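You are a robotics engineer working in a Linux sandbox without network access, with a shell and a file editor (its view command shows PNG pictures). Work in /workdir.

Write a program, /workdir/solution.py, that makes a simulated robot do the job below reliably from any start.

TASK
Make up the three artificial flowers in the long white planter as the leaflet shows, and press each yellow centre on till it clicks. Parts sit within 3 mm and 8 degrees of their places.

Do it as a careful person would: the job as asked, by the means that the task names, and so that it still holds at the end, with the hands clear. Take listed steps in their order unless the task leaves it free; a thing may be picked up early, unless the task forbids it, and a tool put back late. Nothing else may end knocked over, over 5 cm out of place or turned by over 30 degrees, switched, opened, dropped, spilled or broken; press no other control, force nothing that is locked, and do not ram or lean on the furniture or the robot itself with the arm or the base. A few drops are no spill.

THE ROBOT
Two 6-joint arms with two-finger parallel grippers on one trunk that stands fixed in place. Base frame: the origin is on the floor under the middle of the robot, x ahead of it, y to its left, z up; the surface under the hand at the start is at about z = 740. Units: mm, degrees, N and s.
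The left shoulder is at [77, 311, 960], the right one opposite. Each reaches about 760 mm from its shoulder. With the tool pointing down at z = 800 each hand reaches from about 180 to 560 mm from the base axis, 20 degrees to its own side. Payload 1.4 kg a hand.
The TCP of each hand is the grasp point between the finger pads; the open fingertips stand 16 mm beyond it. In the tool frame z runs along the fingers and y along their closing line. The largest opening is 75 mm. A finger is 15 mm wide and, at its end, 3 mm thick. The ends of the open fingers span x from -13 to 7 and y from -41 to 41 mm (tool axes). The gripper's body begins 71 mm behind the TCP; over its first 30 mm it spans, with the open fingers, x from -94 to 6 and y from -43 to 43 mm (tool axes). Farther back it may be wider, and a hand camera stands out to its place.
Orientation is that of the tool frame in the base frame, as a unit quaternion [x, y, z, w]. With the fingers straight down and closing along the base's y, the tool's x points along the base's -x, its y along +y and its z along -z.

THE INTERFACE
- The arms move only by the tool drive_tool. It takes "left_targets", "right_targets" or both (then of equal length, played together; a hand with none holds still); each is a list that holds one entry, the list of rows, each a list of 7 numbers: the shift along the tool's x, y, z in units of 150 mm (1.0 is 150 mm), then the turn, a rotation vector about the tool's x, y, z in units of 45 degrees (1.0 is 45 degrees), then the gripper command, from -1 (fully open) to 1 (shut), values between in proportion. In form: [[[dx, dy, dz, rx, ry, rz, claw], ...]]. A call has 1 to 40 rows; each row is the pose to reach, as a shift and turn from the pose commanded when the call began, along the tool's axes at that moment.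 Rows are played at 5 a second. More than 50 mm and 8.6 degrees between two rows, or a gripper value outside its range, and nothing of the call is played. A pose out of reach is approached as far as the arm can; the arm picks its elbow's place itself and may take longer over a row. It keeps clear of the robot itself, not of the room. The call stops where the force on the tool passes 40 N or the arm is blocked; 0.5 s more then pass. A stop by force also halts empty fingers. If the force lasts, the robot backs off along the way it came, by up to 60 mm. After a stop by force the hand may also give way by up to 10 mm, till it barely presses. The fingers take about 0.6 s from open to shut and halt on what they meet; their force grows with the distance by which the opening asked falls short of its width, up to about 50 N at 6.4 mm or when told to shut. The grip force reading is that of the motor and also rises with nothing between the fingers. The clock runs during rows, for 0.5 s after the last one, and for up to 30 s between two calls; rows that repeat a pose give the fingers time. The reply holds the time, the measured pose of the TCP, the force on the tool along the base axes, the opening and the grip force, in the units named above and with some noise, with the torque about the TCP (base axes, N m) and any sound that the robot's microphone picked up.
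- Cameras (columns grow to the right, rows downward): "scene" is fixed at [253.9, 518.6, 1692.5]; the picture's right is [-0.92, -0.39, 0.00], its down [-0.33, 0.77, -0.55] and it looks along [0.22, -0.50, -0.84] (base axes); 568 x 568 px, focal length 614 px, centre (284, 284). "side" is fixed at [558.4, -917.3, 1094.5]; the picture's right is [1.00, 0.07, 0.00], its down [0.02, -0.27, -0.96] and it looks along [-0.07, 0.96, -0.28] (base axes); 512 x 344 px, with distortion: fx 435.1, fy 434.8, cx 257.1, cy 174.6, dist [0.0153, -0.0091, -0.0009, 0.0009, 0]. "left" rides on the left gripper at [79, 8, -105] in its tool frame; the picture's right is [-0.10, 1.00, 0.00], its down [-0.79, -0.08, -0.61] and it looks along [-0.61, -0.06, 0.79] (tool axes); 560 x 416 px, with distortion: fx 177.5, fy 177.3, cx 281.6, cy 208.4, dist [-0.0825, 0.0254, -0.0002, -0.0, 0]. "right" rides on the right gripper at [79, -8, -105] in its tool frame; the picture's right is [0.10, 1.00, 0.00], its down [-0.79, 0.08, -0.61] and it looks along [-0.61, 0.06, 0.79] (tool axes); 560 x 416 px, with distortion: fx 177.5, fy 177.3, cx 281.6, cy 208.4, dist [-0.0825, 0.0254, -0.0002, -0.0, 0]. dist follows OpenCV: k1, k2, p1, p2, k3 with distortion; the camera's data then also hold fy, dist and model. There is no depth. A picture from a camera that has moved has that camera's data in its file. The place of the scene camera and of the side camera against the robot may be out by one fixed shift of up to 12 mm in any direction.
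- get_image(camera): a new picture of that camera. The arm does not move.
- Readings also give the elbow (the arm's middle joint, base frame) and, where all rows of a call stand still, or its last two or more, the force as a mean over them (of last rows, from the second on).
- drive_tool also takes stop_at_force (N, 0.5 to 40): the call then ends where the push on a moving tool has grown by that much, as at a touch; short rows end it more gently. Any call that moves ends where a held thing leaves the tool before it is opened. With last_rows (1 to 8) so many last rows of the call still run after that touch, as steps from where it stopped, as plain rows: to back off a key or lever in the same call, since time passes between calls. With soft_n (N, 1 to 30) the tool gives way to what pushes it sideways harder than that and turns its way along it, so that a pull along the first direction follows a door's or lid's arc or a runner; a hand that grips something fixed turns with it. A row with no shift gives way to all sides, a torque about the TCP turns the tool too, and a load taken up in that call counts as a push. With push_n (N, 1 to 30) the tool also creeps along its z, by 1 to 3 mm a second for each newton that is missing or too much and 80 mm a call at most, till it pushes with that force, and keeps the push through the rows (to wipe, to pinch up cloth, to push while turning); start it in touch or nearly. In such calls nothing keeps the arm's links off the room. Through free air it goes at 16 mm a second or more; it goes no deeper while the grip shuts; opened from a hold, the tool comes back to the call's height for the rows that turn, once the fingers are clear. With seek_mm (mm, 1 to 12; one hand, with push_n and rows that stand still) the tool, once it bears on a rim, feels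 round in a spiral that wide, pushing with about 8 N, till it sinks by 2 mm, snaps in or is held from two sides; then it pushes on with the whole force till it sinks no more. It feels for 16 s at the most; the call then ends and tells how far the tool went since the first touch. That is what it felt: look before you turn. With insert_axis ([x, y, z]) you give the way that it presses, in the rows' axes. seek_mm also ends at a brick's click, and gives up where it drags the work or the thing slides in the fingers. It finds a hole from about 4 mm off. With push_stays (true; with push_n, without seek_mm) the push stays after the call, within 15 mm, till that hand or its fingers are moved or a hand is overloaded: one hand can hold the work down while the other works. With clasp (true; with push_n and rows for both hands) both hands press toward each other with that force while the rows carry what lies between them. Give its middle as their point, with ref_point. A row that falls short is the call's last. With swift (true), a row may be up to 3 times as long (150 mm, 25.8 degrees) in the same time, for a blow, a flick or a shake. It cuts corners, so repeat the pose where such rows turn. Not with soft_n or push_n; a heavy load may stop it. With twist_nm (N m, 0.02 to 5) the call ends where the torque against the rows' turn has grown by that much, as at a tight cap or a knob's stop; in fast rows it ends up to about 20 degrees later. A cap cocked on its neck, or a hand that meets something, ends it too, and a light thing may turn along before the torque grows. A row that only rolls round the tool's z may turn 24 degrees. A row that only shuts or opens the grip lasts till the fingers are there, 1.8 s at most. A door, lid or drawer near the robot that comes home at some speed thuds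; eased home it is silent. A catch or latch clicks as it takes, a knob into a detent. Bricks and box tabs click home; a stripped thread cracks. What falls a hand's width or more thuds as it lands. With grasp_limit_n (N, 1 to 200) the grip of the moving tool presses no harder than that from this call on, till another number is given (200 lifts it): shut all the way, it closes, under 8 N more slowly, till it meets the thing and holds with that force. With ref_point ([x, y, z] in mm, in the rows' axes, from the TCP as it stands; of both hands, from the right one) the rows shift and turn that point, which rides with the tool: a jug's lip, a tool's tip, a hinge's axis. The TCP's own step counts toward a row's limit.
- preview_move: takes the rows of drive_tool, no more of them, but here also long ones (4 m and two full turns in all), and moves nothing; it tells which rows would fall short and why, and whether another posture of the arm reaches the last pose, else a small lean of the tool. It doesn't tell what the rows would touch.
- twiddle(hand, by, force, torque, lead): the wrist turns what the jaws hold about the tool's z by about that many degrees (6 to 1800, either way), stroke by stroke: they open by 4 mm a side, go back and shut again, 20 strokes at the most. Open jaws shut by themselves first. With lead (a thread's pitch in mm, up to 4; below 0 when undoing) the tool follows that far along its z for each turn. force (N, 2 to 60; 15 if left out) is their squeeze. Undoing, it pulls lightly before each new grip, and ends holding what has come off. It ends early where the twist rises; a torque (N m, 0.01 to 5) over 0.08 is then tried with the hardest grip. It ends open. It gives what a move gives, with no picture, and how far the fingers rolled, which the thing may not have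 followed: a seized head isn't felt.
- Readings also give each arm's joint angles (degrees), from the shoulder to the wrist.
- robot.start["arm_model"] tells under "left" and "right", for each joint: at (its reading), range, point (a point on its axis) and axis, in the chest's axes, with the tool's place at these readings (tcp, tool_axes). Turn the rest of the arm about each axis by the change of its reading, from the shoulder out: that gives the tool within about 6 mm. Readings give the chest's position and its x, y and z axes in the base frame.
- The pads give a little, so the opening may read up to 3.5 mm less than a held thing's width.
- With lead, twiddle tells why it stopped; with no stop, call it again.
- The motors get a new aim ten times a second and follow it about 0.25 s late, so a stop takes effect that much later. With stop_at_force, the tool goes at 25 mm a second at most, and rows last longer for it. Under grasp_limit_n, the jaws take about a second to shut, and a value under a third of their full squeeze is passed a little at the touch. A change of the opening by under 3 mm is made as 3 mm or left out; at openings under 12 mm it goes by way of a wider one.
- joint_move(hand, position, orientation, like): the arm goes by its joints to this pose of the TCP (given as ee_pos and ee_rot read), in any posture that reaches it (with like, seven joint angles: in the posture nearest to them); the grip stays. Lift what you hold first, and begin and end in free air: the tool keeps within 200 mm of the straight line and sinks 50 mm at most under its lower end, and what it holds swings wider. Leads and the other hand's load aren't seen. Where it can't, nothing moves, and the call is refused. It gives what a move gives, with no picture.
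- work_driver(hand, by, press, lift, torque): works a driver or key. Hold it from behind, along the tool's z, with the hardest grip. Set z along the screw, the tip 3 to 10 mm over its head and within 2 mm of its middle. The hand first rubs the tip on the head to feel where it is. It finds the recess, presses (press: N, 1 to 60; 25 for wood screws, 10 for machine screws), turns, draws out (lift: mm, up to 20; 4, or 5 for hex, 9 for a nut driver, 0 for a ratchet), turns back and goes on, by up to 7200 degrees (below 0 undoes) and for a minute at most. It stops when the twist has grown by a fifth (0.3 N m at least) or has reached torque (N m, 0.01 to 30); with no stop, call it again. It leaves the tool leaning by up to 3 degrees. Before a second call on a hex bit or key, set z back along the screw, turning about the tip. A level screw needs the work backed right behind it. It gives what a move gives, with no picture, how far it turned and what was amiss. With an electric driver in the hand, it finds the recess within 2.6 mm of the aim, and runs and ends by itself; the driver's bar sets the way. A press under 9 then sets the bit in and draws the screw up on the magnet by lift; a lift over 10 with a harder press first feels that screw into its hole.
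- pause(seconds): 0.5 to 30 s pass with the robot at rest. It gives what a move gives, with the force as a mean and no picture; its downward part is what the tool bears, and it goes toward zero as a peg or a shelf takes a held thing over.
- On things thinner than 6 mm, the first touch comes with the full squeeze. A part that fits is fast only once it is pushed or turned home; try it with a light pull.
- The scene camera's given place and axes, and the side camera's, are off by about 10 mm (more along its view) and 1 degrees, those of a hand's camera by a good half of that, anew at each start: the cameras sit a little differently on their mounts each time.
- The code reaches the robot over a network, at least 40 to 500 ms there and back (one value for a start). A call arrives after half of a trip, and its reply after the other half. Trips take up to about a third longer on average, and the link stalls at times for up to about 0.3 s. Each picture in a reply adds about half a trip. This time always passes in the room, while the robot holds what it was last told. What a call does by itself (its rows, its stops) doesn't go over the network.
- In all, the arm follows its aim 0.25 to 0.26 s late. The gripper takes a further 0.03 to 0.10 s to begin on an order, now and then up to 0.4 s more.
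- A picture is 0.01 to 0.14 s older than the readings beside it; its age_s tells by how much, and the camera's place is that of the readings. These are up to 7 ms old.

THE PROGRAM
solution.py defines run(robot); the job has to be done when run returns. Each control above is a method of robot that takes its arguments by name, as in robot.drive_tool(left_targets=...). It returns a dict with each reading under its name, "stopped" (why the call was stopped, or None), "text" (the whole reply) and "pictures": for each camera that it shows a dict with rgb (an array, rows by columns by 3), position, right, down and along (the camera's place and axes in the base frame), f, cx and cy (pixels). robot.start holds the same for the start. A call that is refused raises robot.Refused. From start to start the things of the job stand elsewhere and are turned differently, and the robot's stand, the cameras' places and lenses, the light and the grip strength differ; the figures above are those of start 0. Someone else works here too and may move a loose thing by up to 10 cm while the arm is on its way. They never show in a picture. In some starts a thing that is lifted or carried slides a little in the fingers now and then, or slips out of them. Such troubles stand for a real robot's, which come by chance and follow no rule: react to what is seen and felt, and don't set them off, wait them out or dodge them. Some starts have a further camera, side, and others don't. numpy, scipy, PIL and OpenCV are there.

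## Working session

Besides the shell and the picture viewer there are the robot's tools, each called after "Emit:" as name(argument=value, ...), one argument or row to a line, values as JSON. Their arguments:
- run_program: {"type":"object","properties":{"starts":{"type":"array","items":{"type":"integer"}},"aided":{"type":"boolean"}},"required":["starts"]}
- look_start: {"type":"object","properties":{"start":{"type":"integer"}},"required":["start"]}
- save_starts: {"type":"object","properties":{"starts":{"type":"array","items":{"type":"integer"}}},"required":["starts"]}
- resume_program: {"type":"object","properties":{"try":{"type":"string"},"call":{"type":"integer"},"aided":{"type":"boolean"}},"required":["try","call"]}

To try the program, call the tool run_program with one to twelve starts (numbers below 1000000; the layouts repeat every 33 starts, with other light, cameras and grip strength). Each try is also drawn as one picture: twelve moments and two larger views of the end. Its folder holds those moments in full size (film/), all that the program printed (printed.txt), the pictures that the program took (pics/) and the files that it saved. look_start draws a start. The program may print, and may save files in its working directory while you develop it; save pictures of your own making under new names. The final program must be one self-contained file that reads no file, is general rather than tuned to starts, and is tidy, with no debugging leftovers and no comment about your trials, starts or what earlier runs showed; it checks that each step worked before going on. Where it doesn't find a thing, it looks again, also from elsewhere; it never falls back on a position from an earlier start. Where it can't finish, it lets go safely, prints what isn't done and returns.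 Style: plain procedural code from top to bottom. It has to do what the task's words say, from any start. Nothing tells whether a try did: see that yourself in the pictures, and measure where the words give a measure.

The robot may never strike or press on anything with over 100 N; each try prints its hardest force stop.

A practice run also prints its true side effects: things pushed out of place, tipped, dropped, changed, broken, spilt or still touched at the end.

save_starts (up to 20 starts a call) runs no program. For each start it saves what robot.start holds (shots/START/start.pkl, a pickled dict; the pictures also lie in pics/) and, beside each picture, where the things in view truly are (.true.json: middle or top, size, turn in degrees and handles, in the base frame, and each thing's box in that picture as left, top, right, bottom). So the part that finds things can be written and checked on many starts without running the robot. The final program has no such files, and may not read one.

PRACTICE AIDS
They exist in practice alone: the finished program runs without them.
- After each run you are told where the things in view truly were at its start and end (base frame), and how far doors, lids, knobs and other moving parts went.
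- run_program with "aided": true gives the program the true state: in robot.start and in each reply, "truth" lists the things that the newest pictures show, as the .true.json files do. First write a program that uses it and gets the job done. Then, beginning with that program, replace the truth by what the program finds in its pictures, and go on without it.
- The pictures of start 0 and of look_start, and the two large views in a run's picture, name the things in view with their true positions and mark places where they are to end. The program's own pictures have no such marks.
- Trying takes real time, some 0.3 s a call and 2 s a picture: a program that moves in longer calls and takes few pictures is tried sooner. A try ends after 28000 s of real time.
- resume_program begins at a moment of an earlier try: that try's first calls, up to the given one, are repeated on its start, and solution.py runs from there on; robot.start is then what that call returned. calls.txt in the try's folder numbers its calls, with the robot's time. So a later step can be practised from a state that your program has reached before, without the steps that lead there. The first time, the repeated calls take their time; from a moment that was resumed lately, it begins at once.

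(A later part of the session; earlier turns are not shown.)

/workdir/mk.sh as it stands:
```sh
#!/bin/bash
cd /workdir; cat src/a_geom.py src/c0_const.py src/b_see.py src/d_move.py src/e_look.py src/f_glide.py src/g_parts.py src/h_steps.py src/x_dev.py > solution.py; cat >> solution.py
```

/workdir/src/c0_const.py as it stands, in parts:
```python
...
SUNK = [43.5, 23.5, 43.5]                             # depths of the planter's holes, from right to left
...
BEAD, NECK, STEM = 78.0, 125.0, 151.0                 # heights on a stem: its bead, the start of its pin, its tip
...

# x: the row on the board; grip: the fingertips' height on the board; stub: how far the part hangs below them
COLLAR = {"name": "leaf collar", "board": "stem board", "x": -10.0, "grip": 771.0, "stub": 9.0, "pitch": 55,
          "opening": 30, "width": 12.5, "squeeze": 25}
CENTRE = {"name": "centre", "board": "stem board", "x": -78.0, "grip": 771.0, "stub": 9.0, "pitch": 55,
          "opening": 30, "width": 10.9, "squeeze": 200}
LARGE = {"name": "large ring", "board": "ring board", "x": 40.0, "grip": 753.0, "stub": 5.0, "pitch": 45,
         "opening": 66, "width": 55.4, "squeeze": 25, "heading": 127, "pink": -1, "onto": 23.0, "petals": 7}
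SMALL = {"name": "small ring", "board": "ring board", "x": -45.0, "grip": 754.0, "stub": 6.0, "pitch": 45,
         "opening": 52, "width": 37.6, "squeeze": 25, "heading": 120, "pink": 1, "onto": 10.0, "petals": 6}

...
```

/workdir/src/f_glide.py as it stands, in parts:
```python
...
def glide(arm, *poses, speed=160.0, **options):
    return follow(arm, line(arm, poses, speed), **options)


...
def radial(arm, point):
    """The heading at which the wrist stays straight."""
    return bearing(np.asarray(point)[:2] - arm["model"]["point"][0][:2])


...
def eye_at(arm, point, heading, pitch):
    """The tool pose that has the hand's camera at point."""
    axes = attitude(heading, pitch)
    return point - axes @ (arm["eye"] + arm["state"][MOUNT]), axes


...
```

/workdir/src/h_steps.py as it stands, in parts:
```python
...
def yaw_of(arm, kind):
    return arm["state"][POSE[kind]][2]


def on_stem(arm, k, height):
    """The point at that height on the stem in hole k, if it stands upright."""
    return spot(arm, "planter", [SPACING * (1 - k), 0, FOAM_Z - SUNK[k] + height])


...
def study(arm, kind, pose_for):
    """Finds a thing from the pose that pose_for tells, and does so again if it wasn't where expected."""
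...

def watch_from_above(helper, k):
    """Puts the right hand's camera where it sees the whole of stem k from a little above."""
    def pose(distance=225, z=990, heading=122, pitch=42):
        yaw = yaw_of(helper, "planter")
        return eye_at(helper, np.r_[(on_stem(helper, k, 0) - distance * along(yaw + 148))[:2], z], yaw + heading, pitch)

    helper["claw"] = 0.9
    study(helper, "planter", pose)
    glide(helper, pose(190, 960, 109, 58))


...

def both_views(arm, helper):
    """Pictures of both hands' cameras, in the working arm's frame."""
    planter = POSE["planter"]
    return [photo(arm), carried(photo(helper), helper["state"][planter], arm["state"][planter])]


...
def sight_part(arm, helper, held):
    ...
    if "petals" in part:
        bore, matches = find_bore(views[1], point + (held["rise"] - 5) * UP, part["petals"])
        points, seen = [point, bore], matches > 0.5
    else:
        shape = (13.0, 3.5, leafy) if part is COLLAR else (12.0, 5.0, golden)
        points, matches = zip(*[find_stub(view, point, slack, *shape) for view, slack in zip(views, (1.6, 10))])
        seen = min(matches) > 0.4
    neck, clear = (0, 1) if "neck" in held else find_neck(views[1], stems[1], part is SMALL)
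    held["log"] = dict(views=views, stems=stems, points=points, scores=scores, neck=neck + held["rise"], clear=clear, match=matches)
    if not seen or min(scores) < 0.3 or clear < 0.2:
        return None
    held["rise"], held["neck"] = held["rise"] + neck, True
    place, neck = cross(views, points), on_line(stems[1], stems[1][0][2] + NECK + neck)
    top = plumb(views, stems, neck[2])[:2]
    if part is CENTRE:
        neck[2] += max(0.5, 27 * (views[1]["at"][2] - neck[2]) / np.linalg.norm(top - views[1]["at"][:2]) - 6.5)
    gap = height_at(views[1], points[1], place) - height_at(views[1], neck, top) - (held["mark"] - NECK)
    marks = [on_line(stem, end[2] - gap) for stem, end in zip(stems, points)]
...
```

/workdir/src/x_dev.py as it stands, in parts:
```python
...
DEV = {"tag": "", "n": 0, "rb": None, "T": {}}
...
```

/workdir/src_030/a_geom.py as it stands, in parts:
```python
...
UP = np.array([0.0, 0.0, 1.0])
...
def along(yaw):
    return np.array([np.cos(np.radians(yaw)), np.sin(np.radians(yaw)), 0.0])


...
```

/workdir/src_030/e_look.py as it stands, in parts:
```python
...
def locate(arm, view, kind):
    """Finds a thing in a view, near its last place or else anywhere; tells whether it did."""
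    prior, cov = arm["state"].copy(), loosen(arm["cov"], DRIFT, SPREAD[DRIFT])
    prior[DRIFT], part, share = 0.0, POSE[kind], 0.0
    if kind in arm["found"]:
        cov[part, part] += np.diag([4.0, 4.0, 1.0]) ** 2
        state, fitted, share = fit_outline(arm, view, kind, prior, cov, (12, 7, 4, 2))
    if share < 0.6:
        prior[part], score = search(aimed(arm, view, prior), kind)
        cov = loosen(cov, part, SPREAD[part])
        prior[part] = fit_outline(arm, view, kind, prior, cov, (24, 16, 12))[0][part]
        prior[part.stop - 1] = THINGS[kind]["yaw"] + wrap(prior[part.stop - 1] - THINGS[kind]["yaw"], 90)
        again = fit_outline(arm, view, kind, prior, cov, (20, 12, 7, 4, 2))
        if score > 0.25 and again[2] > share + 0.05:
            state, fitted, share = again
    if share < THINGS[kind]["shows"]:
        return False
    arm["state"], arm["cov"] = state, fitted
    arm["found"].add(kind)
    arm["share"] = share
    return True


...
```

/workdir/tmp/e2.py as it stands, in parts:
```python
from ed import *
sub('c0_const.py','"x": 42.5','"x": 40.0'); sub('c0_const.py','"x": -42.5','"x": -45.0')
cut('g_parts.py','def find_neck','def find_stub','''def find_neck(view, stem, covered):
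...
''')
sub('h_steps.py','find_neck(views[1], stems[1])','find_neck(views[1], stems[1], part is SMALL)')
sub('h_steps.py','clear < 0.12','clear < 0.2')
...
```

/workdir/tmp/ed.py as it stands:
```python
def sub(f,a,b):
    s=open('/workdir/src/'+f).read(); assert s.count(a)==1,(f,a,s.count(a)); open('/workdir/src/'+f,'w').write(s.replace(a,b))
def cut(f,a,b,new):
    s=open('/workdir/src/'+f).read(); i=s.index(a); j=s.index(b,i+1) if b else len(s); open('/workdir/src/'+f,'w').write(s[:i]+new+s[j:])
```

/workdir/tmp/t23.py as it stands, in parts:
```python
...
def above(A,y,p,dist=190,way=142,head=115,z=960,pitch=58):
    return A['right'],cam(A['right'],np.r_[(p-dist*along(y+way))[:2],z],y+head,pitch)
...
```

```bash
cd /workdir && cat src/g_parts.py src/x_dev.py; cat tmp/ed.py tmp/zv.py tmp/kv.py tmp/sum.py tmp/blk.sh ck.sh
```

```text
# ---------------------------------------------------------------- seeing the parts

def sideways(view, point, axis=UP):
    """The direction square to an axis and to the line of sight; it points to the viewer's right."""
    return unit(np.cross(point - view["at"], axis))


def strip(view, foot, top, across, pitch=1.0):
    """The picture along a line from foot to top at these offsets across it, and where it is inside."""
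    line = foot + np.arange(0, np.linalg.norm(top - foot) + 0.01, pitch)[:, None] * unit(top - foot)
    pixels = project(view, line[:, None] + across[:, None] * sideways(view, foot, top - foot))
    return sample(view["soft"], pixels), in_picture(view, pixels)


def leafy(colour):
    """How much a colour is like the dark green of stems and collars."""
    r, g, b = np.moveaxis(colour, -1, 0)
    return np.maximum(ramp((g - b) / (g + 8), 0.08, 0.25) * ramp(g - r, 0, 5), ramp(g, 45, 25))


def find_stem(view, foot, up, spans, reach):
    """Foot and top of the stem near a line, told from these spans of its length, and how much shows."""
    step, top = 0.25, foot + STEM * up
    across = np.arange(-reach - 7, reach + 7.01, step)
    colour, seen = strip(view, foot, top, across)
    rows = np.concatenate([np.arange(*span) for span in spans])
    colour, seen, half = colour[rows], seen[rows], np.where(rows > NECK, PIN, BAR)[:, None] / 2
    edge = np.linalg.norm(np.gradient(np.sqrt(colour + 4), step, axis=1), axis=2) * seen
    index, spread = np.arange(len(rows))[:, None], np.maximum(half, 1.7)

    def at(values, offsets):
        return map_coordinates(values, np.broadcast_arrays(index, (offsets - across[0]) / step), order=1)

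    bar = np.sqrt(at(edge, across - spread) * at(edge, across + spread))
    bar = np.tanh(bar / 0.8) * leafy(colour) * np.exp(-edge / (bar + 0.1))
    terms = np.c_[(rows - rows.mean()) / 60, np.ones(len(rows))]
    slopes, middles = np.arange(-9, 9.1, 0.3), across[np.abs(across) <= reach]
    sums = np.array([at(bar, middles + terms[:, :1] * slope).sum(0) for slope in slopes]) / max(seen.mean(1).sum(), 30)
    i, j = np.unravel_index(sums.argmax(), sums.shape)
    fit = np.array([slopes[i], middles[j]])
    for window in (1.5, 1.0):
        sides, heights = [], []
        for sign in (-1, 1):
            near = np.abs(across - (terms @ fit)[:, None] - sign * spread) < window
            summit, height = peak(edge, near)
            sides.append(across[0] + summit * step)
            heights.append(height)
        middle = np.mean(sides, 0)
        weight = np.tanh(np.min(heights, 0)) * ramp(np.abs(sides[1] - sides[0] - 2 * spread[:, 0]), 1.6, 0.8)
        for scale in (0.6, 0.3, 0.3):
            miss = middle - terms @ fit
            trust = weight / (1 + (miss / scale) ** 2)
            fit = fit + np.linalg.solve(terms.T @ (terms * trust[:, None]) + 0.02 * np.eye(2), terms.T @ (trust * miss))
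    ends = np.polyval(fit, (np.array([0, STEM]) - rows.mean()) / 60)
    return np.array([foot, top]) + ends[:, None] * sideways(view, foot, up), sums.max()


def find_neck(view, stem, covered):
    """By how much the thick part of a stem ends higher than expected, and how clearly it shows."""
    up, step = unit(stem[1] - stem[0]), 0.25
    colour = strip(view, stem[0] + (NECK - 22) * up, stem[0] + (NECK + 12) * up, np.arange(-2.5, 2.6), step)[0]
    level = np.sqrt(colour + 4)
    unlike = np.linalg.norm(level - np.median(level[:48], 0), axis=2).mean(1)
    least = np.minimum.accumulate(gaussian_filter1d(unlike, 1 / step)[::-1])[::-1]
    if covered:
        return np.argmax(least > 2) * step - 22, least[-1] - 2
    rise = gaussian_filter1d(unlike, 0.8 / step, order=1) / step
    index, strength = peak((rise * np.exp(-np.roll(least, 12) / 2))[None], np.arange(len(rise)) > 48)
    return index[0] * step - 22, strength[0]


def find_stub(view, point, slack, width, tall, likeness):
    """Middle of an upright cylinder's lower end, at most slack beside point, and how well it matches."""
    step, reach = 0.25, 18
    across = np.arange(-reach, reach + 0.01, step)
    colour = strip(view, point - reach * UP, point + reach * UP, across, step)[0]
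    level = np.sqrt(colour + 4)
    slope = abs(point[2] - view["at"][2]) / np.linalg.norm((point - view["at"])[:2])
    x, z = np.meshgrid(*[np.arange(-36, 37) * step] * 2)
    end = z + slope * np.sqrt(np.maximum(width ** 2 / 4 - x * x, 0))
    inside = (np.abs(x) < width / 2 - 1) & (end > 1) & (z < tall)

    def mean(values, mask):
        return cv2.filter2D(values.astype(np.float32), -1, (mask / mask.sum()).astype(np.float32))

    rise, slant = np.gradient(level, step, axis=(0, 1))
    walls = [np.linalg.norm(mean(slant, (np.abs(x - sign * width / 2) < 0.3) & (z > 0.9) & (z < tall)), axis=2)
             for sign in (-1, 1)]
    floor = np.linalg.norm(mean(rise, (np.abs(end) < 0.3) & (np.abs(x) > 2.4) & (np.abs(x) < width / 2 - 1)), axis=2)
    score = np.cbrt(walls[0] * walls[1] * floor) * mean(likeness(colour), inside) ** 2
    score[:24], score[-24:], score[:, np.abs(across) > slack] = 0, 0, 0
    i, j = np.unravel_index(score.argmax(), score.shape)
    near = np.abs(np.arange(len(across)) - j) < 5
    column = np.mean([peak(wall[i][None], near)[0][0] for wall in walls])
    return point + (column * step - reach) * sideways(view, point) + (i * step - reach) * UP, score[i, j]


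def underside(slope, step):
    """Radius, bearing and height of the points of a ring that show round its bore from below."""
    x, z, y = np.meshgrid(*[np.arange(-14, 14.01, step)] * 2, np.arange(-20, 20, 0.2))
    radius = np.hypot(x, y)
    solid = z + slope * y > (radius > HUB) * (LIP + 1.1 * (radius - HUB))
    first = solid.argmax(2)[..., None]
    radius, y, z = (np.take_along_axis(values, first, 2)[..., 0] for values in (radius, y, z))
    return np.where(solid.any(2), radius, 99), np.degrees(np.arctan2(y, x[..., 0])), z + slope * y


def find_bore(view, point, petals):
    """Middle of a ring's bore seen from below near point, and how well it matches."""
    def blurred(image, width, height=None):
        return cv2.GaussianBlur(image.astype(np.float32), (0, 0), sigmaX=width / step, sigmaY=(height or width) / step)

    def dark_marks(image):
        marks = cv2.morphologyEx(image, cv2.MORPH_BLACKHAT, cv2.getStructuringElement(cv2.MORPH_ELLIPSE, (13, 13)))
        return marks - blurred(marks, 1.1)

    step, reach, period = 0.4, 30.0, 360 / petals
    span = np.arange(-reach, reach + 0.01, step)
    colour = strip(view, point - reach * UP, point + reach * UP, span, step)[0].astype(np.float32)
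    marks = dark_marks(np.sqrt(colour.mean(2)))
    radius, angle, height = underside((point[2] - view["at"][2]) / np.linalg.norm((point - view["at"])[:2]), step)
    scores = []
    for petal in np.arange(6) * period / 6:
        cleft = period / 2 - np.abs(wrap(angle - petal, period)) < 0.18 * period * ramp(radius, 10, HUB)
        shade = np.where(radius > 16, 0.35, np.where(height < 0.15, radius < 2.4, 0.3 + 0.7 * (cleft | (height < LIP))))
        scores.append(cv2.matchTemplate(marks, dark_marks(blurred(1 - shade, 0.9)), cv2.TM_CCOEFF_NORMED,
                                        mask=(radius < 12).astype(np.float32)))
    scores = np.nan_to_num(scores, posinf=0.0).max(0)
    i, j = np.add(np.unravel_index(scores.argmax(), scores.shape), len(radius) // 2)
    dark, index = -blurred(np.sqrt(colour[..., 1]), 0.8, 0.3), np.arange(len(span))
    row = peak(dark[None, :, j], np.abs(index - i) < 3)[0][0]
    column = peak(dark[None, round(row)], np.abs(index - j) < 4)[0][0]
    return point + (column * step - reach) * sideways(view, point) + (row * step - reach) * UP, scores.max()


def find_hole(view, hole):
    """Middle of the dark hole near a point on the foam, or None."""
    span = np.arange(-9, 9.1, 0.4)
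    grid = hole + np.stack([*np.meshgrid(span, span), np.zeros((len(span),) * 2)], -1)
    pixels = project(view, grid)
    green = sample(view["soft"][..., 1], pixels)
    foam, darkest = np.median(green), green.min()
    if darkest > 0.6 * foam or not in_picture(view, pixels[8:-8, 8:-8]).all():
        return None
    weight = ramp(green, darkest + 0.35 * (foam - darkest), darkest + 0.1 * (foam - darkest))
    return (grid * weight[..., None]).sum((0, 1)) / weight.sum()


def cross(views, points):
    """Where on the plan two views' lines of sight through these points cross."""
    ways = np.array([sideways(view, point) for view, point in zip(views, points)])
    return np.linalg.solve(ways[:, :2], (ways * points).sum(1))


def height_at(view, point, place):
    """Height at which the line of sight through point passes a place on the plan."""
    way = point - view["at"]
    return view["at"][2] + way[2] * np.linalg.norm(place - view["at"][:2]) / np.linalg.norm(way[:2])


def on_line(line, z):
    return line[0] + (line[1] - line[0]) * (z - line[0][2]) / (line[1][2] - line[0][2])


def carried(view, pose, into):
    """A view from a frame in which the planter stands at pose, in the frame where it stands at into."""
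    spin = turn([0, 0, into[2] - pose[2]])
    return dict(view, at=spin @ (view["at"] - [*pose[:2], 0]) + [*into[:2], 0], axes=spin @ view["axes"])


def plumb(views, bars, z):
    """Where, at height z, the line runs that two views see as these bars."""
    normals = np.array([unit(np.cross(bar[0] - view["at"], bar[1] - view["at"])) for view, bar in zip(views, bars)])
    offsets = np.array([normal @ view["at"] for normal, view in zip(normals, views)])
    return np.r_[np.linalg.solve(normals[:, :2], offsets - normals[:, 2] * z), z]


def find_bead(view, foot, top):
    """Height of the bead on the stem that runs from foot to top."""
    across = np.array([-8.0, -4.7, 4.7, 8.0])
    colour, seen = strip(view, foot, top, across)
    level = np.sqrt(colour + 4)
    step = np.minimum(*(np.linalg.norm(level[:, k] - level[:, k + 1], axis=1) for k in (0, 2))) * seen.all(1)
    dark = -level[:, 1:3, 1].mean(1)
    bump = gaussian_filter1d(dark, 1.5) - gaussian_filter1d(dark, 6.0)
    return foot[2] + unit(top - foot)[2] * peak((bump * np.tanh(step / 2))[None])[0][0]

import pickle, sys, traceback
np.set_printoptions(linewidth=200, suppress=True, precision=1)
DEV = {"tag": "", "n": 0, "rb": None, "T": {}}
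def truth(name, near=None):
    T = [t for t in DEV["rb"].last.get("truth", []) if name in t["name"]]
    if near is not None and T:
        T = [min(T, key=lambda t: np.linalg.norm(np.array(t["centre"])[:len(near)] - near))]
    return " ".join("(%d %d %d y%d t%d)" % (*t["centre"], t["yaw"], t["tilt"]) for t in T)
def keep(name, arm, view=None):
    view = photo(arm) if view is None else view
    slim = {k: view[k] for k in ("f", "c", "dist", "at", "axes", "q", "tcp", "tool")}
    slim["jpg"] = cv2.imencode(".png", np.clip(view["rgb"], 0, 255).astype("u1"))[1]
    slim["state"] = arm["state"].copy(); slim["cov"] = arm["cov"].copy(); slim["width"] = arm["width"]; slim["hand"] = arm["hand"]
    slim["truth"] = DEV["rb"].last.get("truth", [])
    pickle.dump(slim, open(name + ".pkl", "wb"))
    return view
class Counted:
    def __init__(s, robot, n=0): s.r = robot; s.n = n; s.start = robot.start; s.last = robot.start; s.Refused = robot.Refused; DEV["rb"] = s
    def __getattr__(s, name):
        def call(**kw):
            s.n += 1; s.last = getattr(s.r, name)(**kw)
            if s.last.get("stopped") or s.last.get("heard"): print("  !!", s.n, name, s.last.get("stopped"), s.last.get("heard"))
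            DEV["t"] = s.last.get("t") or DEV.get("t")
            return s.last
        return call
def checkpoint(name, *arms):
    rb = DEV["rb"]
    pickle.dump((rb.n, [{k: v for k, v in a.items() if k not in ("robot", "log")} for a in arms]), open(f"ck_{name}.pkl", "wb"))
    print("CHECKPOINT", name, "call", rb.n, "t", DEV.get("t"))
def restore(robot):
    n, arms = pickle.loads(CK)
    rb = Counted(robot, n)
    for a in arms: a["robot"] = rb
    return arms
def wrapf(name, post=None, pre=None):
    f = globals()[name]
    def g(*a, **k):
        c = pre(*a, **k) if pre else None
        r = f(*a, **k)
        if post: post(r, c, *a, **k)
        return r
    globals()[name] = g
NAME = {"s": "stem", "C": "collar", "L": "large", "S": "small", "Y": "centre"}
def tt(arm):
    c = corner(arm); n = NAME.get(DEV["tag"][:1], "stem")
    return truth(n, c) + (" stem" + truth("stem", np.r_[c[:2], 840]).replace("stem board", "") if n != "stem" else "")
def _locate(r, c, arm, view, kind):
    print("  locate", arm["hand"], kind, r, "%.2f" % arm.get("share", 0), arm["state"][POSE[kind]], arm["state"][DRIFT])
    DEV["n"] += 1
    if not r or arm["share"] < 1.15 * THINGS[kind]["shows"]: keep(f"{DEV['tag']}_loc{DEV['n']}", arm, view)
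wrapf("locate", _locate)
def _views(r, c, arm, helper): DEV["views"] = r
wrapf("both_views", _views)
def _sight(r, c, arm, helper, held):
    DEV["i"] = DEV.get("i", 0) + 1; g = held.get("log"); v = DEV["views"]
    txt = "" if g is None else "stems %.2f %.2f match %s neck %.1f %.2f" % (*g["scores"], np.array2string(np.array(g["match"]), precision=2), g["neck"], g["clear"])
    if g and DEV["i"] == 1: txt += " side %.1f %.1f" % tuple((st[1] - on_stem(arm, held["k"], STEM)) @ sideways(w, st[1]) for w, st in zip(v, g["stems"]))
    if r is None or DEV["i"] in (1, 9): keep(f"{DEV['tag']}_a{DEV['i']}", arm, v[0]); keep(f"{DEV['tag']}_w{DEV['i']}", arm, v[1])
    DEV["last"] = (arm, v)
    if r is None: print("   ", DEV["i"], "NOT SEEN", txt, tt(arm)); return
    lever = levers(arm, r[0]); h = r[0][2] - r[2][2]; miss = (r[2] - r[0] - lever[:, 1] / -lever[2, 1] * h)[:2]
    print("   ", DEV["i"], "miss", miss, "h %.1f" % h, "twist", r[1], txt, tt(arm).split(" stem")[0])
wrapf("sight_stem", _sight); wrapf("sight_part", _sight)
def _align(r, c, arm, *a):
    keep(f"{DEV['tag']}_a{DEV['i']}", arm, DEV["last"][1][0]); keep(f"{DEV['tag']}_w{DEV['i']}", arm, DEV["last"][1][1]); print("  aligned", r)
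wrapf("align", _align)
wrapf("dip", lambda r, c, arm, d, **k: print("  dip %.1f" % d, corner(arm) - c, tt(arm)), lambda arm, *a, **k: corner(arm))
wrapf("lift", lambda r, c, arm, d, *a: print("  lift %.1f" % d, corner(arm) - c, "w", arm["width"], tt(arm)), lambda arm, *a, **k: corner(arm))
wrapf("set_claw", lambda r, c, arm, d, **k: print("  claw", d, arm["width"], c, "->", tt(arm)), lambda arm, *a, **k: tt(arm))
wrapf("thread", lambda r, c, *a: print("  THREAD", DEV["tag"], r, "sights", DEV["i"]))
wrapf("fetch", lambda r, c, arm, *a: keep(DEV["tag"] + "_p", arm))
wrapf("press_home", lambda r, c, arm: print("  PRESS", r, tt(arm), truth("planter")))
def _solve(r, c, arm, tcp, *a):
    if r[1] > 1 and DEV.get("lastmiss") != DEV["rb"].n: print("  MISS %.1f" % r[1], np.array(tcp)); DEV["lastmiss"] = DEV["rb"].n
wrapf("solve", _solve)
def score(k):
    T = DEV["rb"].last.get("truth", []); P = [t for t in T if "planter" in t["name"]]
    if not P: return "?"
    y = P[0]["yaw"]; c = placed([*P[0]["centre"][:2], y], [70 * (1 - k), 0, 20 * (k == 1)]); out = []
    for n, z, yaw, per in (("stem", 829, 0, 0), ("collar", 839, LEAVES[k], 180), ("large", 887, 0, 360 / 7), ("small", 897, 0, 60), ("centre", 906, 0, 0)):
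        for t in T:
            d = np.array(t["centre"]) - c - [0, 0, z]
            if n in t["name"] and np.hypot(*d[:2]) < 30: out.append("%s(%.0f %.0f %.0f%s t%d)" % (n[:2], *(d + 1e-3), " y%.0f" % wrap(t["yaw"] - y - yaw, per) if per else "", t["tilt"]))
    return " ".join(out).replace("-0 ", "0 ").replace("-0)", "0)") + " P(%d %d y%d)" % (*P[0]["centre"][:2], y)
def step(tag, f, arm, helper, *a):
    DEV["tag"], DEV["i"] = tag, 0; print("=====", tag, "call", DEV["rb"].n, "t", DEV.get("t"))
    checkpoint(tag, *sorted((arm, helper), key=lambda a: a["hand"]))
    try: f(arm, helper, *a)
    except Unfinished as e:
        print("UNFINISHED", tag, e); keep(tag + "_fa", arm); keep(tag + "_fw", helper); raise
    keep(tag + "_x", arm); keep(tag + "_y", helper); p = on_stem(arm, a[-1], 110)
    print("END", tag, "t", DEV.get("t"), score(a[-1]))
def whole(robot, first=None, last=None):
    sys.stdout = open("out.txt", "w", buffering=1)
    if first: L, R = restore(robot)
    else:
        rb = Counted(robot); L, R = make_arm(rb, "left"), make_arm(rb, "right")
        for arm, board in ((L, "stem board"), (R, "ring board")):
            prepare(arm); print("mount", arm["state"][12:18]); survey(arm, "planter", board)
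    plan = [(f"s{k}", plant_stem, L, R, k) for k in range(3)] + [(f"C{k}", fit_collar, L, R, k) for k in range(3)]
    plan += [(f"{t}{k}", fit_ring, R, L, ring, k) for t, ring in (("L", LARGE), ("S", SMALL)) for k in (0, 2, 1)]
    plan += [(f"Y{k}", fit_centre, L, R, k) for k in (0, 2, 1)]
    tags = [p[0] for p in plan]
    try:
        for p in plan[tags.index(first) if first else 0:tags.index(last) + 1 if last else 99]:
            if p[0] == "Y0": stand_back(R)
            step(*p)
    except Unfinished: pass
    checkpoint("end", L, R)
def sub(f,a,b):
    s=open('/workdir/src/'+f).read(); assert s.count(a)==1,(f,a,s.count(a)); open('/workdir/src/'+f,'w').write(s.replace(a,b))
def cut(f,a,b,new):
    s=open('/workdir/src/'+f).read(); i=s.index(a); j=s.index(b,i+1) if b else len(s); open('/workdir/src/'+f,'w').write(s[:i]+new+s[j:])
from lib import *
import glob
def loadv(run,n):
    v=pickle.load(open(glob.glob(f"/workdir/runs/{run}"+("" if run.endswith("/") else "*"))[0]+f'/{n}.pkl','rb')); v['rgb']=(cv2.imdecode(v['jpg'],1) if 'jpg' in v else v['rgb']).astype('f4'); v['soft']=cv2.GaussianBlur(v['rgb'],(0,0),.8); balance(v,np.ones(3)); return v
def front(v,c,half=(20,20),res=.125,gain=1.0,img=None):
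    d=c-v['at']; e=unit(np.cross(d,UP)); u=unit(np.cross(e,d))
    x,y=np.meshgrid(np.arange(-half[0],half[0],res),np.arange(half[1],-half[1],-res)); px=project(v,c+x[...,None]*e+y[...,None]*u).astype('f4')
    return np.clip(cv2.remap(v['rgb'] if img is None else img,px[...,0],px[...,1],cv2.INTER_CUBIC)[...,::-1]*gain,0,255).astype('u1').copy()
from zv import *
ims=[]
for n in sys.argv[2:]:
    if ':' in n: run,n=n.split(':')
    im=(255*(loadv(run,n)['rgb']/255.)**.75).astype('u1')[::-1,::-1,::-1].copy(); cv2.putText(im,run[3:]+' '+n,(5,15),0,.5,(0,255,255),1); ims.append(im)
grid(ims,int(sys.argv[1]))
import sys,re,glob
for d in sorted(glob.glob(f'/workdir/runs/{sys.argv[1]}_start*')):
    print('##',d[14:]); th=''; row=''
    for l in open(d+'/out.txt'):
        l=l.rstrip(); m=re.match(r'\s+THREAD \S+ (\S+) sights (\d+)',l)
        if m: th+='[%s/%s]'%(m[1][:4],m[2])
        elif l.startswith('END'):
            t=l.split(); p=[x for x in re.findall(r'\w+\(.*?\)',l) if x[0]!='P']
            if t[1][0]=='Y': print(t[1],t[3],*p,th)
            else:
                row+=' '.join([t[1]]+p[-1:])+th+'  '
                if t[1] in ('s2','C2','L1','S1'): print(row,'t',t[3]); row=''
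            th=''
        elif re.search('UNFIN|PRESS|MISS|!!|Trace|Error|NOTE',l):
            if row: print(row); row=''
            print('   ',l[:170].strip(),th if 'UNFIN' in l else '')
awk "/^===== $3/,/^END $3|UNFINISHED/" /workdir/runs/$1_start$2/out.txt | grep -vE "CHECK|locate|=====" | sed 's/ stem(.*//; s/  */ /g; s/\[ /[/g; s/ \]/]/g' | cut -c1-${4:-130}
#!/bin/bash
# appends a checkpoint of an earlier try to solution.py
python - "$1" "$2" >> /workdir/solution.py <<'P'
import sys,glob
print("CK =",repr(open(glob.glob(f'/workdir/runs/{sys.argv[1]}*')[0]+f'/ck_{sys.argv[2]}.pkl','rb').read()))
P
```

```bash
cd /workdir/tmp && python kv.py 3 032_start100/:s0_y s1_y C0_y C1_y L0_y L1_y S0_y S1_y Y1_y && ls ../runs | tr '\n' ' ' | cut -c1-3000; du -sh ../runs; df -h /workdir | tail -1; nproc
```

```text
003_start0 004_start0 005_start0 006_start0 007_start0 007_start1 008_start0 008_start14 008_start2 008_start31 008_start8 009_start0 009_start14 010_start0 011_start0 012_start0 013_start0 014_start0 015_start0 015_start14 015_start2 015_start31 016_start0 016_start14 016_start31 017_start0 017_start14 017_start2 017_start31 018_start0 018_start14 019_start31 020_start1 020_start20 020_start28 020_start3 020_start5 020_start8 021_start31 022_start0 022_start5 022_start9 023_start31 024_start31 025_start0 025_start1 025_start14 025_start31 026_start14 027_start14 028_start0 029_start1 029_start14 029_start2 029_start31 029_start5 029_start9 030_start1 030_start12 030_start2 030_start20 030_start27 030_start31 030_start5 030_start9 031_start1 031_start12 031_start2 031_start20 031_start27 031_start9 032_start100 032_start102 032_start105 032_start109 032_start112 032_start116 032_start119 032_start124 033_start109 033_start124 033_start14 033_start2 033_start31 033_start9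 
3.5G	../runs
/dev/vda        252G  5.1G   77G   7% /
2
```

View /workdir/tmp/v.png

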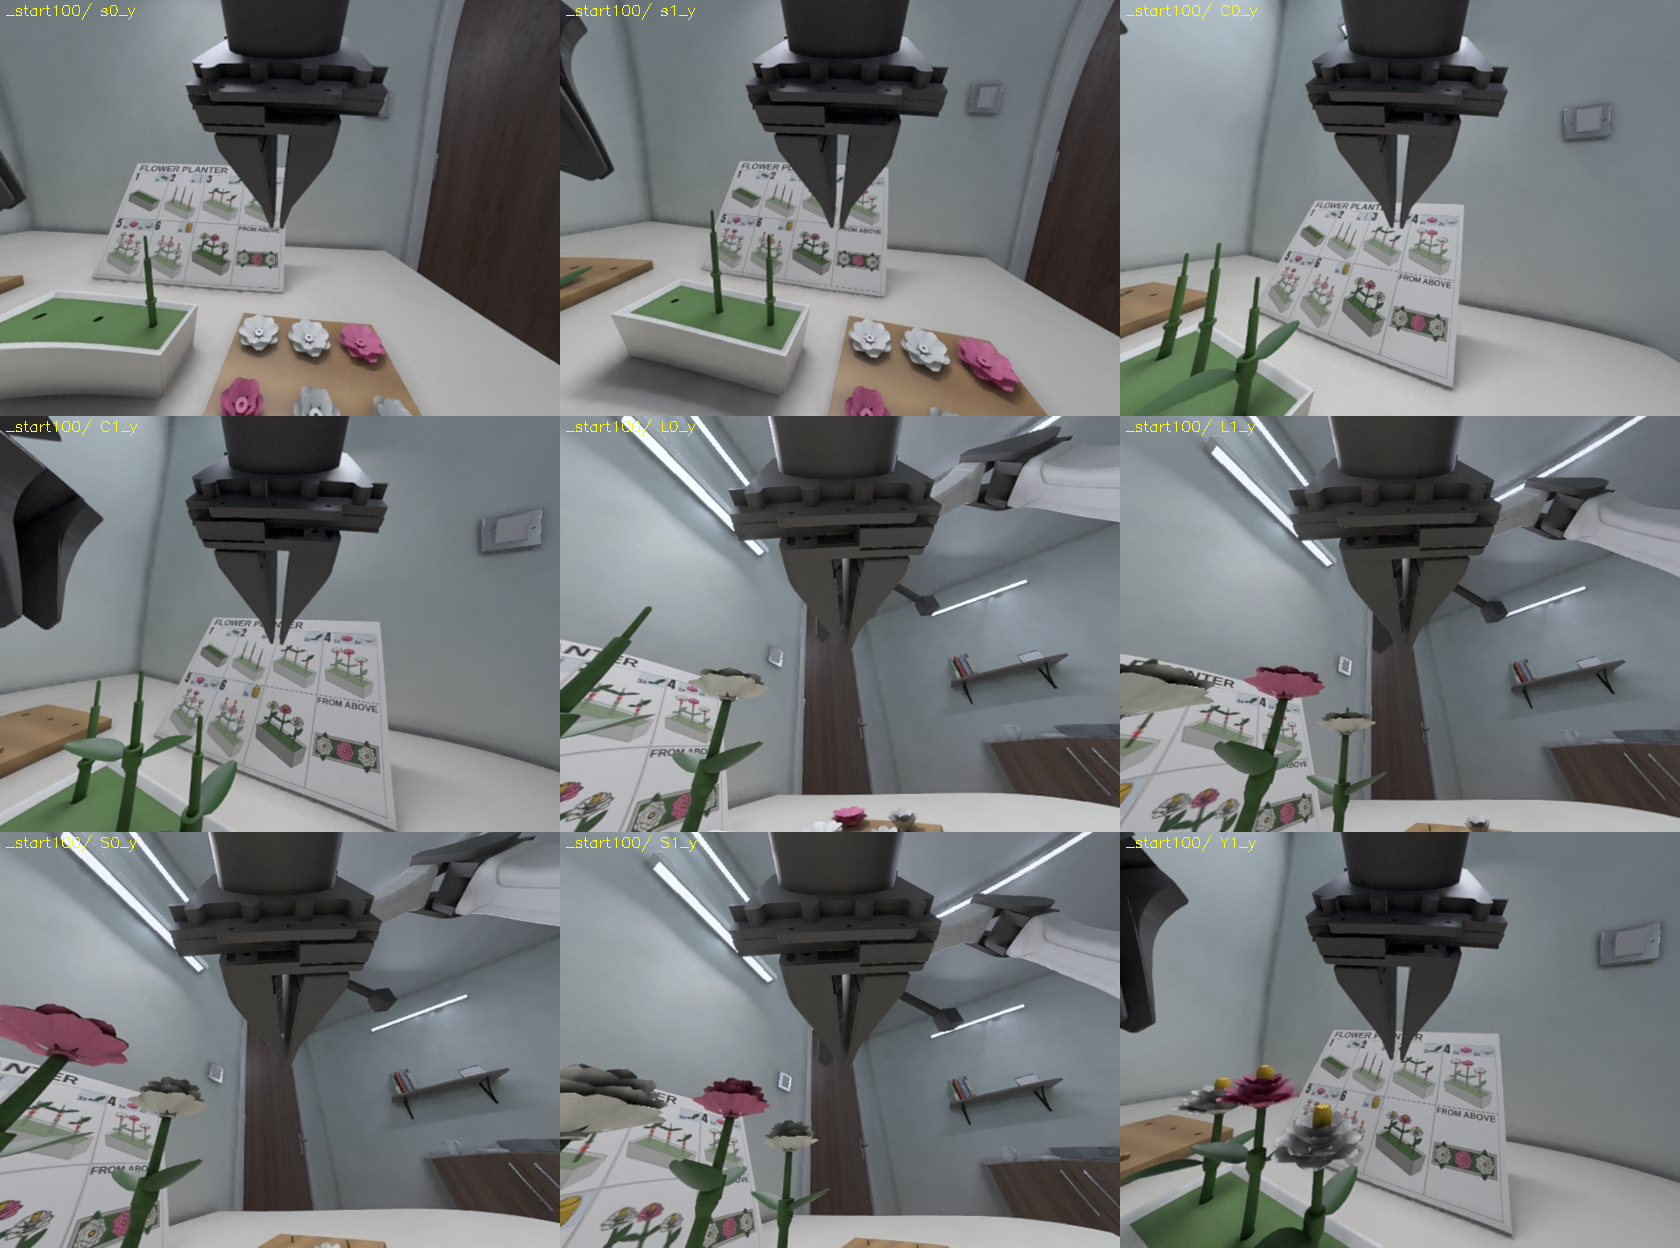

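```bash
cd /workdir && rm -rf src_033 && cp -r src src_033 && cd tmp && python - <<'E'
from ed import *
sub('e_look.py','    arm["share"] = share\n','    arm["share"] = share  # DEV\n')
sub('h_steps.py','clear=clear, match=matches)\n','clear=clear, match=matches)  # DEV\n')
sub('c0_const.py','''# x: the row on the board; grip: the fingertips' height on the board; stub: how far the part hangs below them
''','''# x: the row on the board; grip: the fingertips' height on the board; stub: how far the part hangs below them;
# seat: the heights on the stem and the half width within which the fitted part shows, and its least area there
STALK = {"name": "stem", "board": "stem board", "x": 60.0, "grip": 848.0, "pitch": 55,
         "opening": 37.5, "width": 5.6, "squeeze": 200, "seat": (90, 150, 12, 100)}
''')
sub('c0_const.py','"width": 12.5, "squeeze": 25}','"width": 12.5, "squeeze": 25, "seat": (75, 110, 40, 100)}')
sub('c0_const.py','"width": 10.9, "squeeze": 200}','"width": 10.9, "squeeze": 200, "seat": (148, 166, 10, 30)}')
sub('c0_const.py','"onto": 23.0, "petals": 7}','"onto": 23.0, "petals": 7,\n         "seat": (125, 145, 30, 200)}')
sub('c0_const.py','"onto": 10.0, "petals": 6}','"onto": 10.0, "petals": 6,\n         "seat": (145, 165, 20, 50)}')
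cut('h_steps.py','def watch_from_above(','def both_views(','''def watch_hole(helper, k, heading):
    """Puts the right hand's camera where it sees hole k from the side of a hand that has that heading."""
    def pose():
        return eye_at(helper, on_stem(helper, k, SUNK[k]) - 240 * along(heading + 80) + 170 * UP, heading + 40, 45)

    helper["claw"] = 0.9
    study(helper, "planter", pose)


def watch_from_above(helper, k):
    """Puts the right hand's camera where it sees the whole of stem k from a little above."""
    def pose(distance=225, z=990, heading=122, pitch=42):
        yaw = yaw_of(helper, "planter")
        return eye_at(helper, np.r_[(on_stem(helper, k, 0) - distance * along(yaw + 148))[:2], z], yaw + heading, pitch)

    helper["claw"] = 0.9
    study(helper, "planter", pose)
    glide(helper, pose(190, 960, 109, 58))


def watch_from_below(helper, k):
    """Puts the left hand's camera where it looks up at the tip of stem k, past the leaves."""
    def pose(distance=190, drop=-60, turned=10, pitch=45):
        tip, way = on_stem(helper, k, STEM), yaw_of(helper, "planter") + 60
        way = max(way, radial(helper, tip - 170 * along(way) + [0, 65, 0]) - 48)
        return eye_at(helper, tip - distance * along(way) - drop * UP, way - turned, pitch)

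    helper["claw"] = 0.9
    study(helper, "planter", pose)
    glide(helper, pose(170, 0, 30, 80), pose(170, 65, 30, 90))


''')
E
grep -n "kick\|BAR\b\|LIP\b" ../src/*.py | wc -l; bash blk.sh 032 100 s1 150; bash blk.sh 032 100 C1 150; bash blk.sh 032 100 L1 150
```

```text
9
 claw 0 5.5 (621 334 819 y98 t0) -> (622 332 820 y100 t1)
 lift 25.0 [0.6 0.1 25.9] w 5.5 (622 332 845 y100 t1)
 1 miss [1. 4.1] h 7.5 twist [0.6 0.6 -0.] (548 -70 882 y60 t1)
 2 miss [-0.5 1.5] h 8.1 twist [0. 0.6 -0.] (549 -68 882 y60 t1)
 3 miss [0.3 0.2] h 5.1 twist [-0.2 0.4 0.] (548 -67 880 y60 t1)
 aligned 5.134531215035736
 dip 17.1 [0.3 0.2 -14.9] (548 -66 866 y61 t2)
 THREAD s1 9.721036986803142 sights 3
 lift -10.8 [0.2 0.2 -8.3] w 5.5 (548 -66 858 y61 t2)
 claw 25 25.4 (548 -66 858 y61 t2) -> (546 -64 849 y60 t0)
END s1 t 114.6 st(-1 0 0 t0) P(547 -64 y-91)
 claw 0 12.6 (552 323 772 y8 t0)
 lift 25.0 [4.2 -0.1 29.2] w 12.6 (557 323 801 y9 t1)
 1 miss [-5. 7.5] h 30.4 twist [2.3 1.7 -0.1] stems 0.70 0.93 match [1.52 3.22] neck 2.7 0.97 side -0.8 -4.7 (552 -72 950 y-56 t3)
 2 miss [3.3 0.5] h 13.0 twist [0.8 0.7 0.1] stems 0.85 0.93 match [1.42 3.31] neck 2.7 1.00 (544 -66 933 y-56 t1)
 dip -9.5 [0.3 -1.1 9.9] (544 -66 943 y-56 t2)
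 3 miss [0.5 -0.8] h 23.3 twist [1. 1.9 -0.4] stems 0.86 0.93 match [1.71 3.35] neck 2.7 1.00 (547 -65 943 y-56 t2)
 4 miss [-0.2 -0.4] h 24.5 twist [1.2 2.1 -0.4] stems 0.87 0.94 match [1.68 3.35] neck 2.7 1.00 (547 -65 944 y-56 t2)
 aligned 24.4567883391677
 dip 26.5 [-0.5 1. -24.9] (546 -65 919 y-56 t0)
 THREAD C1 0.487141230147472 sights 4
 5 miss [0.9 -0.7] h 11.0 twist [-0.1 0. -0.4] stems 0.90 0.96 match [1.48 4.64] neck 2.7 1.00 (546 -65 919 y-56 t0)
 6 miss [-0.1 -0.1] h 12.1 twist [0.1 0.3 -0.4] stems 0.90 0.96 match [1.51 4.83] neck 2.7 1.00 (547 -65 920 y-56 t0)
 aligned 12.075998542797493
 dip 24.1 [-1.4 1.1 -22.4] (546 -64 898 y-56 t2)
 THREAD C1 10.287651677639587 sights 6
 lift -39.7 [-0.2 0.2 -38.2] w 12.6 (545 -64 860 y-56 t2)
 claw 21.5 21.6 (545 -64 860 y-56 t2)
 lift 25.0 [0.6 -0.7 23.1] w 21.6 (546 -64 859 y-56 t0)
END C1 t 319.0 st(0 0 0 t0) co(-1 0 0 y0 t0) P(547 -64 y-91)
 claw 0 56.3 (579 -395 756 y86 t0)
 lift 25.0 [1. -0.3 24.3] w 56.3 (579 -396 780 y86 t0)
 1 miss [-7.2 -1.4] h 10.9 twist [-1.3 2.2 0.1] stems 0.93 0.60 match 0.74 neck 8.8 1.41 side -1.5 -4.3 (553 -62 942 y114 t2)
 2 miss [0.2 2.2] h 3.6 twist [-0.4 0.4 0.1] stems 0.92 0.59 match 0.73 neck 8.8 1.00 (546 -65 935 y114 t0)
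 dip -8.4 [0. 1. 7.3] (546 -65 943 y114 t0)
 3 miss [-0.5 0.8] h 12.0 twist [-1. 1.3 -0.1] stems 0.92 0.60 match 0.71 neck 8.8 1.00 (547 -64 943 y114 t1)
 4 miss [0.1 -0.3] h 12.4 twist [-1.2 1.2 -0.3] stems 0.93 0.58 match 0.73 neck 8.8 1.00 (546 -63 943 y115 t1)
 aligned 12.368961931259605
 dip 25.4 [-1.8 0.3 -27.3] (545 -63 916 y115 t2)
 THREAD L1 14.942171006802596 sights 4
 dip 8.1 [-0.6 -0.2 -7.4] (544 -63 909 y115 t3)
 claw 64.4 64.3 (544 -63 909 y115 t3)
 lift 25.0 [0.8 0.5 22.] w 64.3 (546 -64 907 y115 t0)
END L1 t 584.3 st(0 0 0 t0) co(-1 0 0 y0 t0) la(-1 0 0 y0 t0) P(547 -64 y-91)
```

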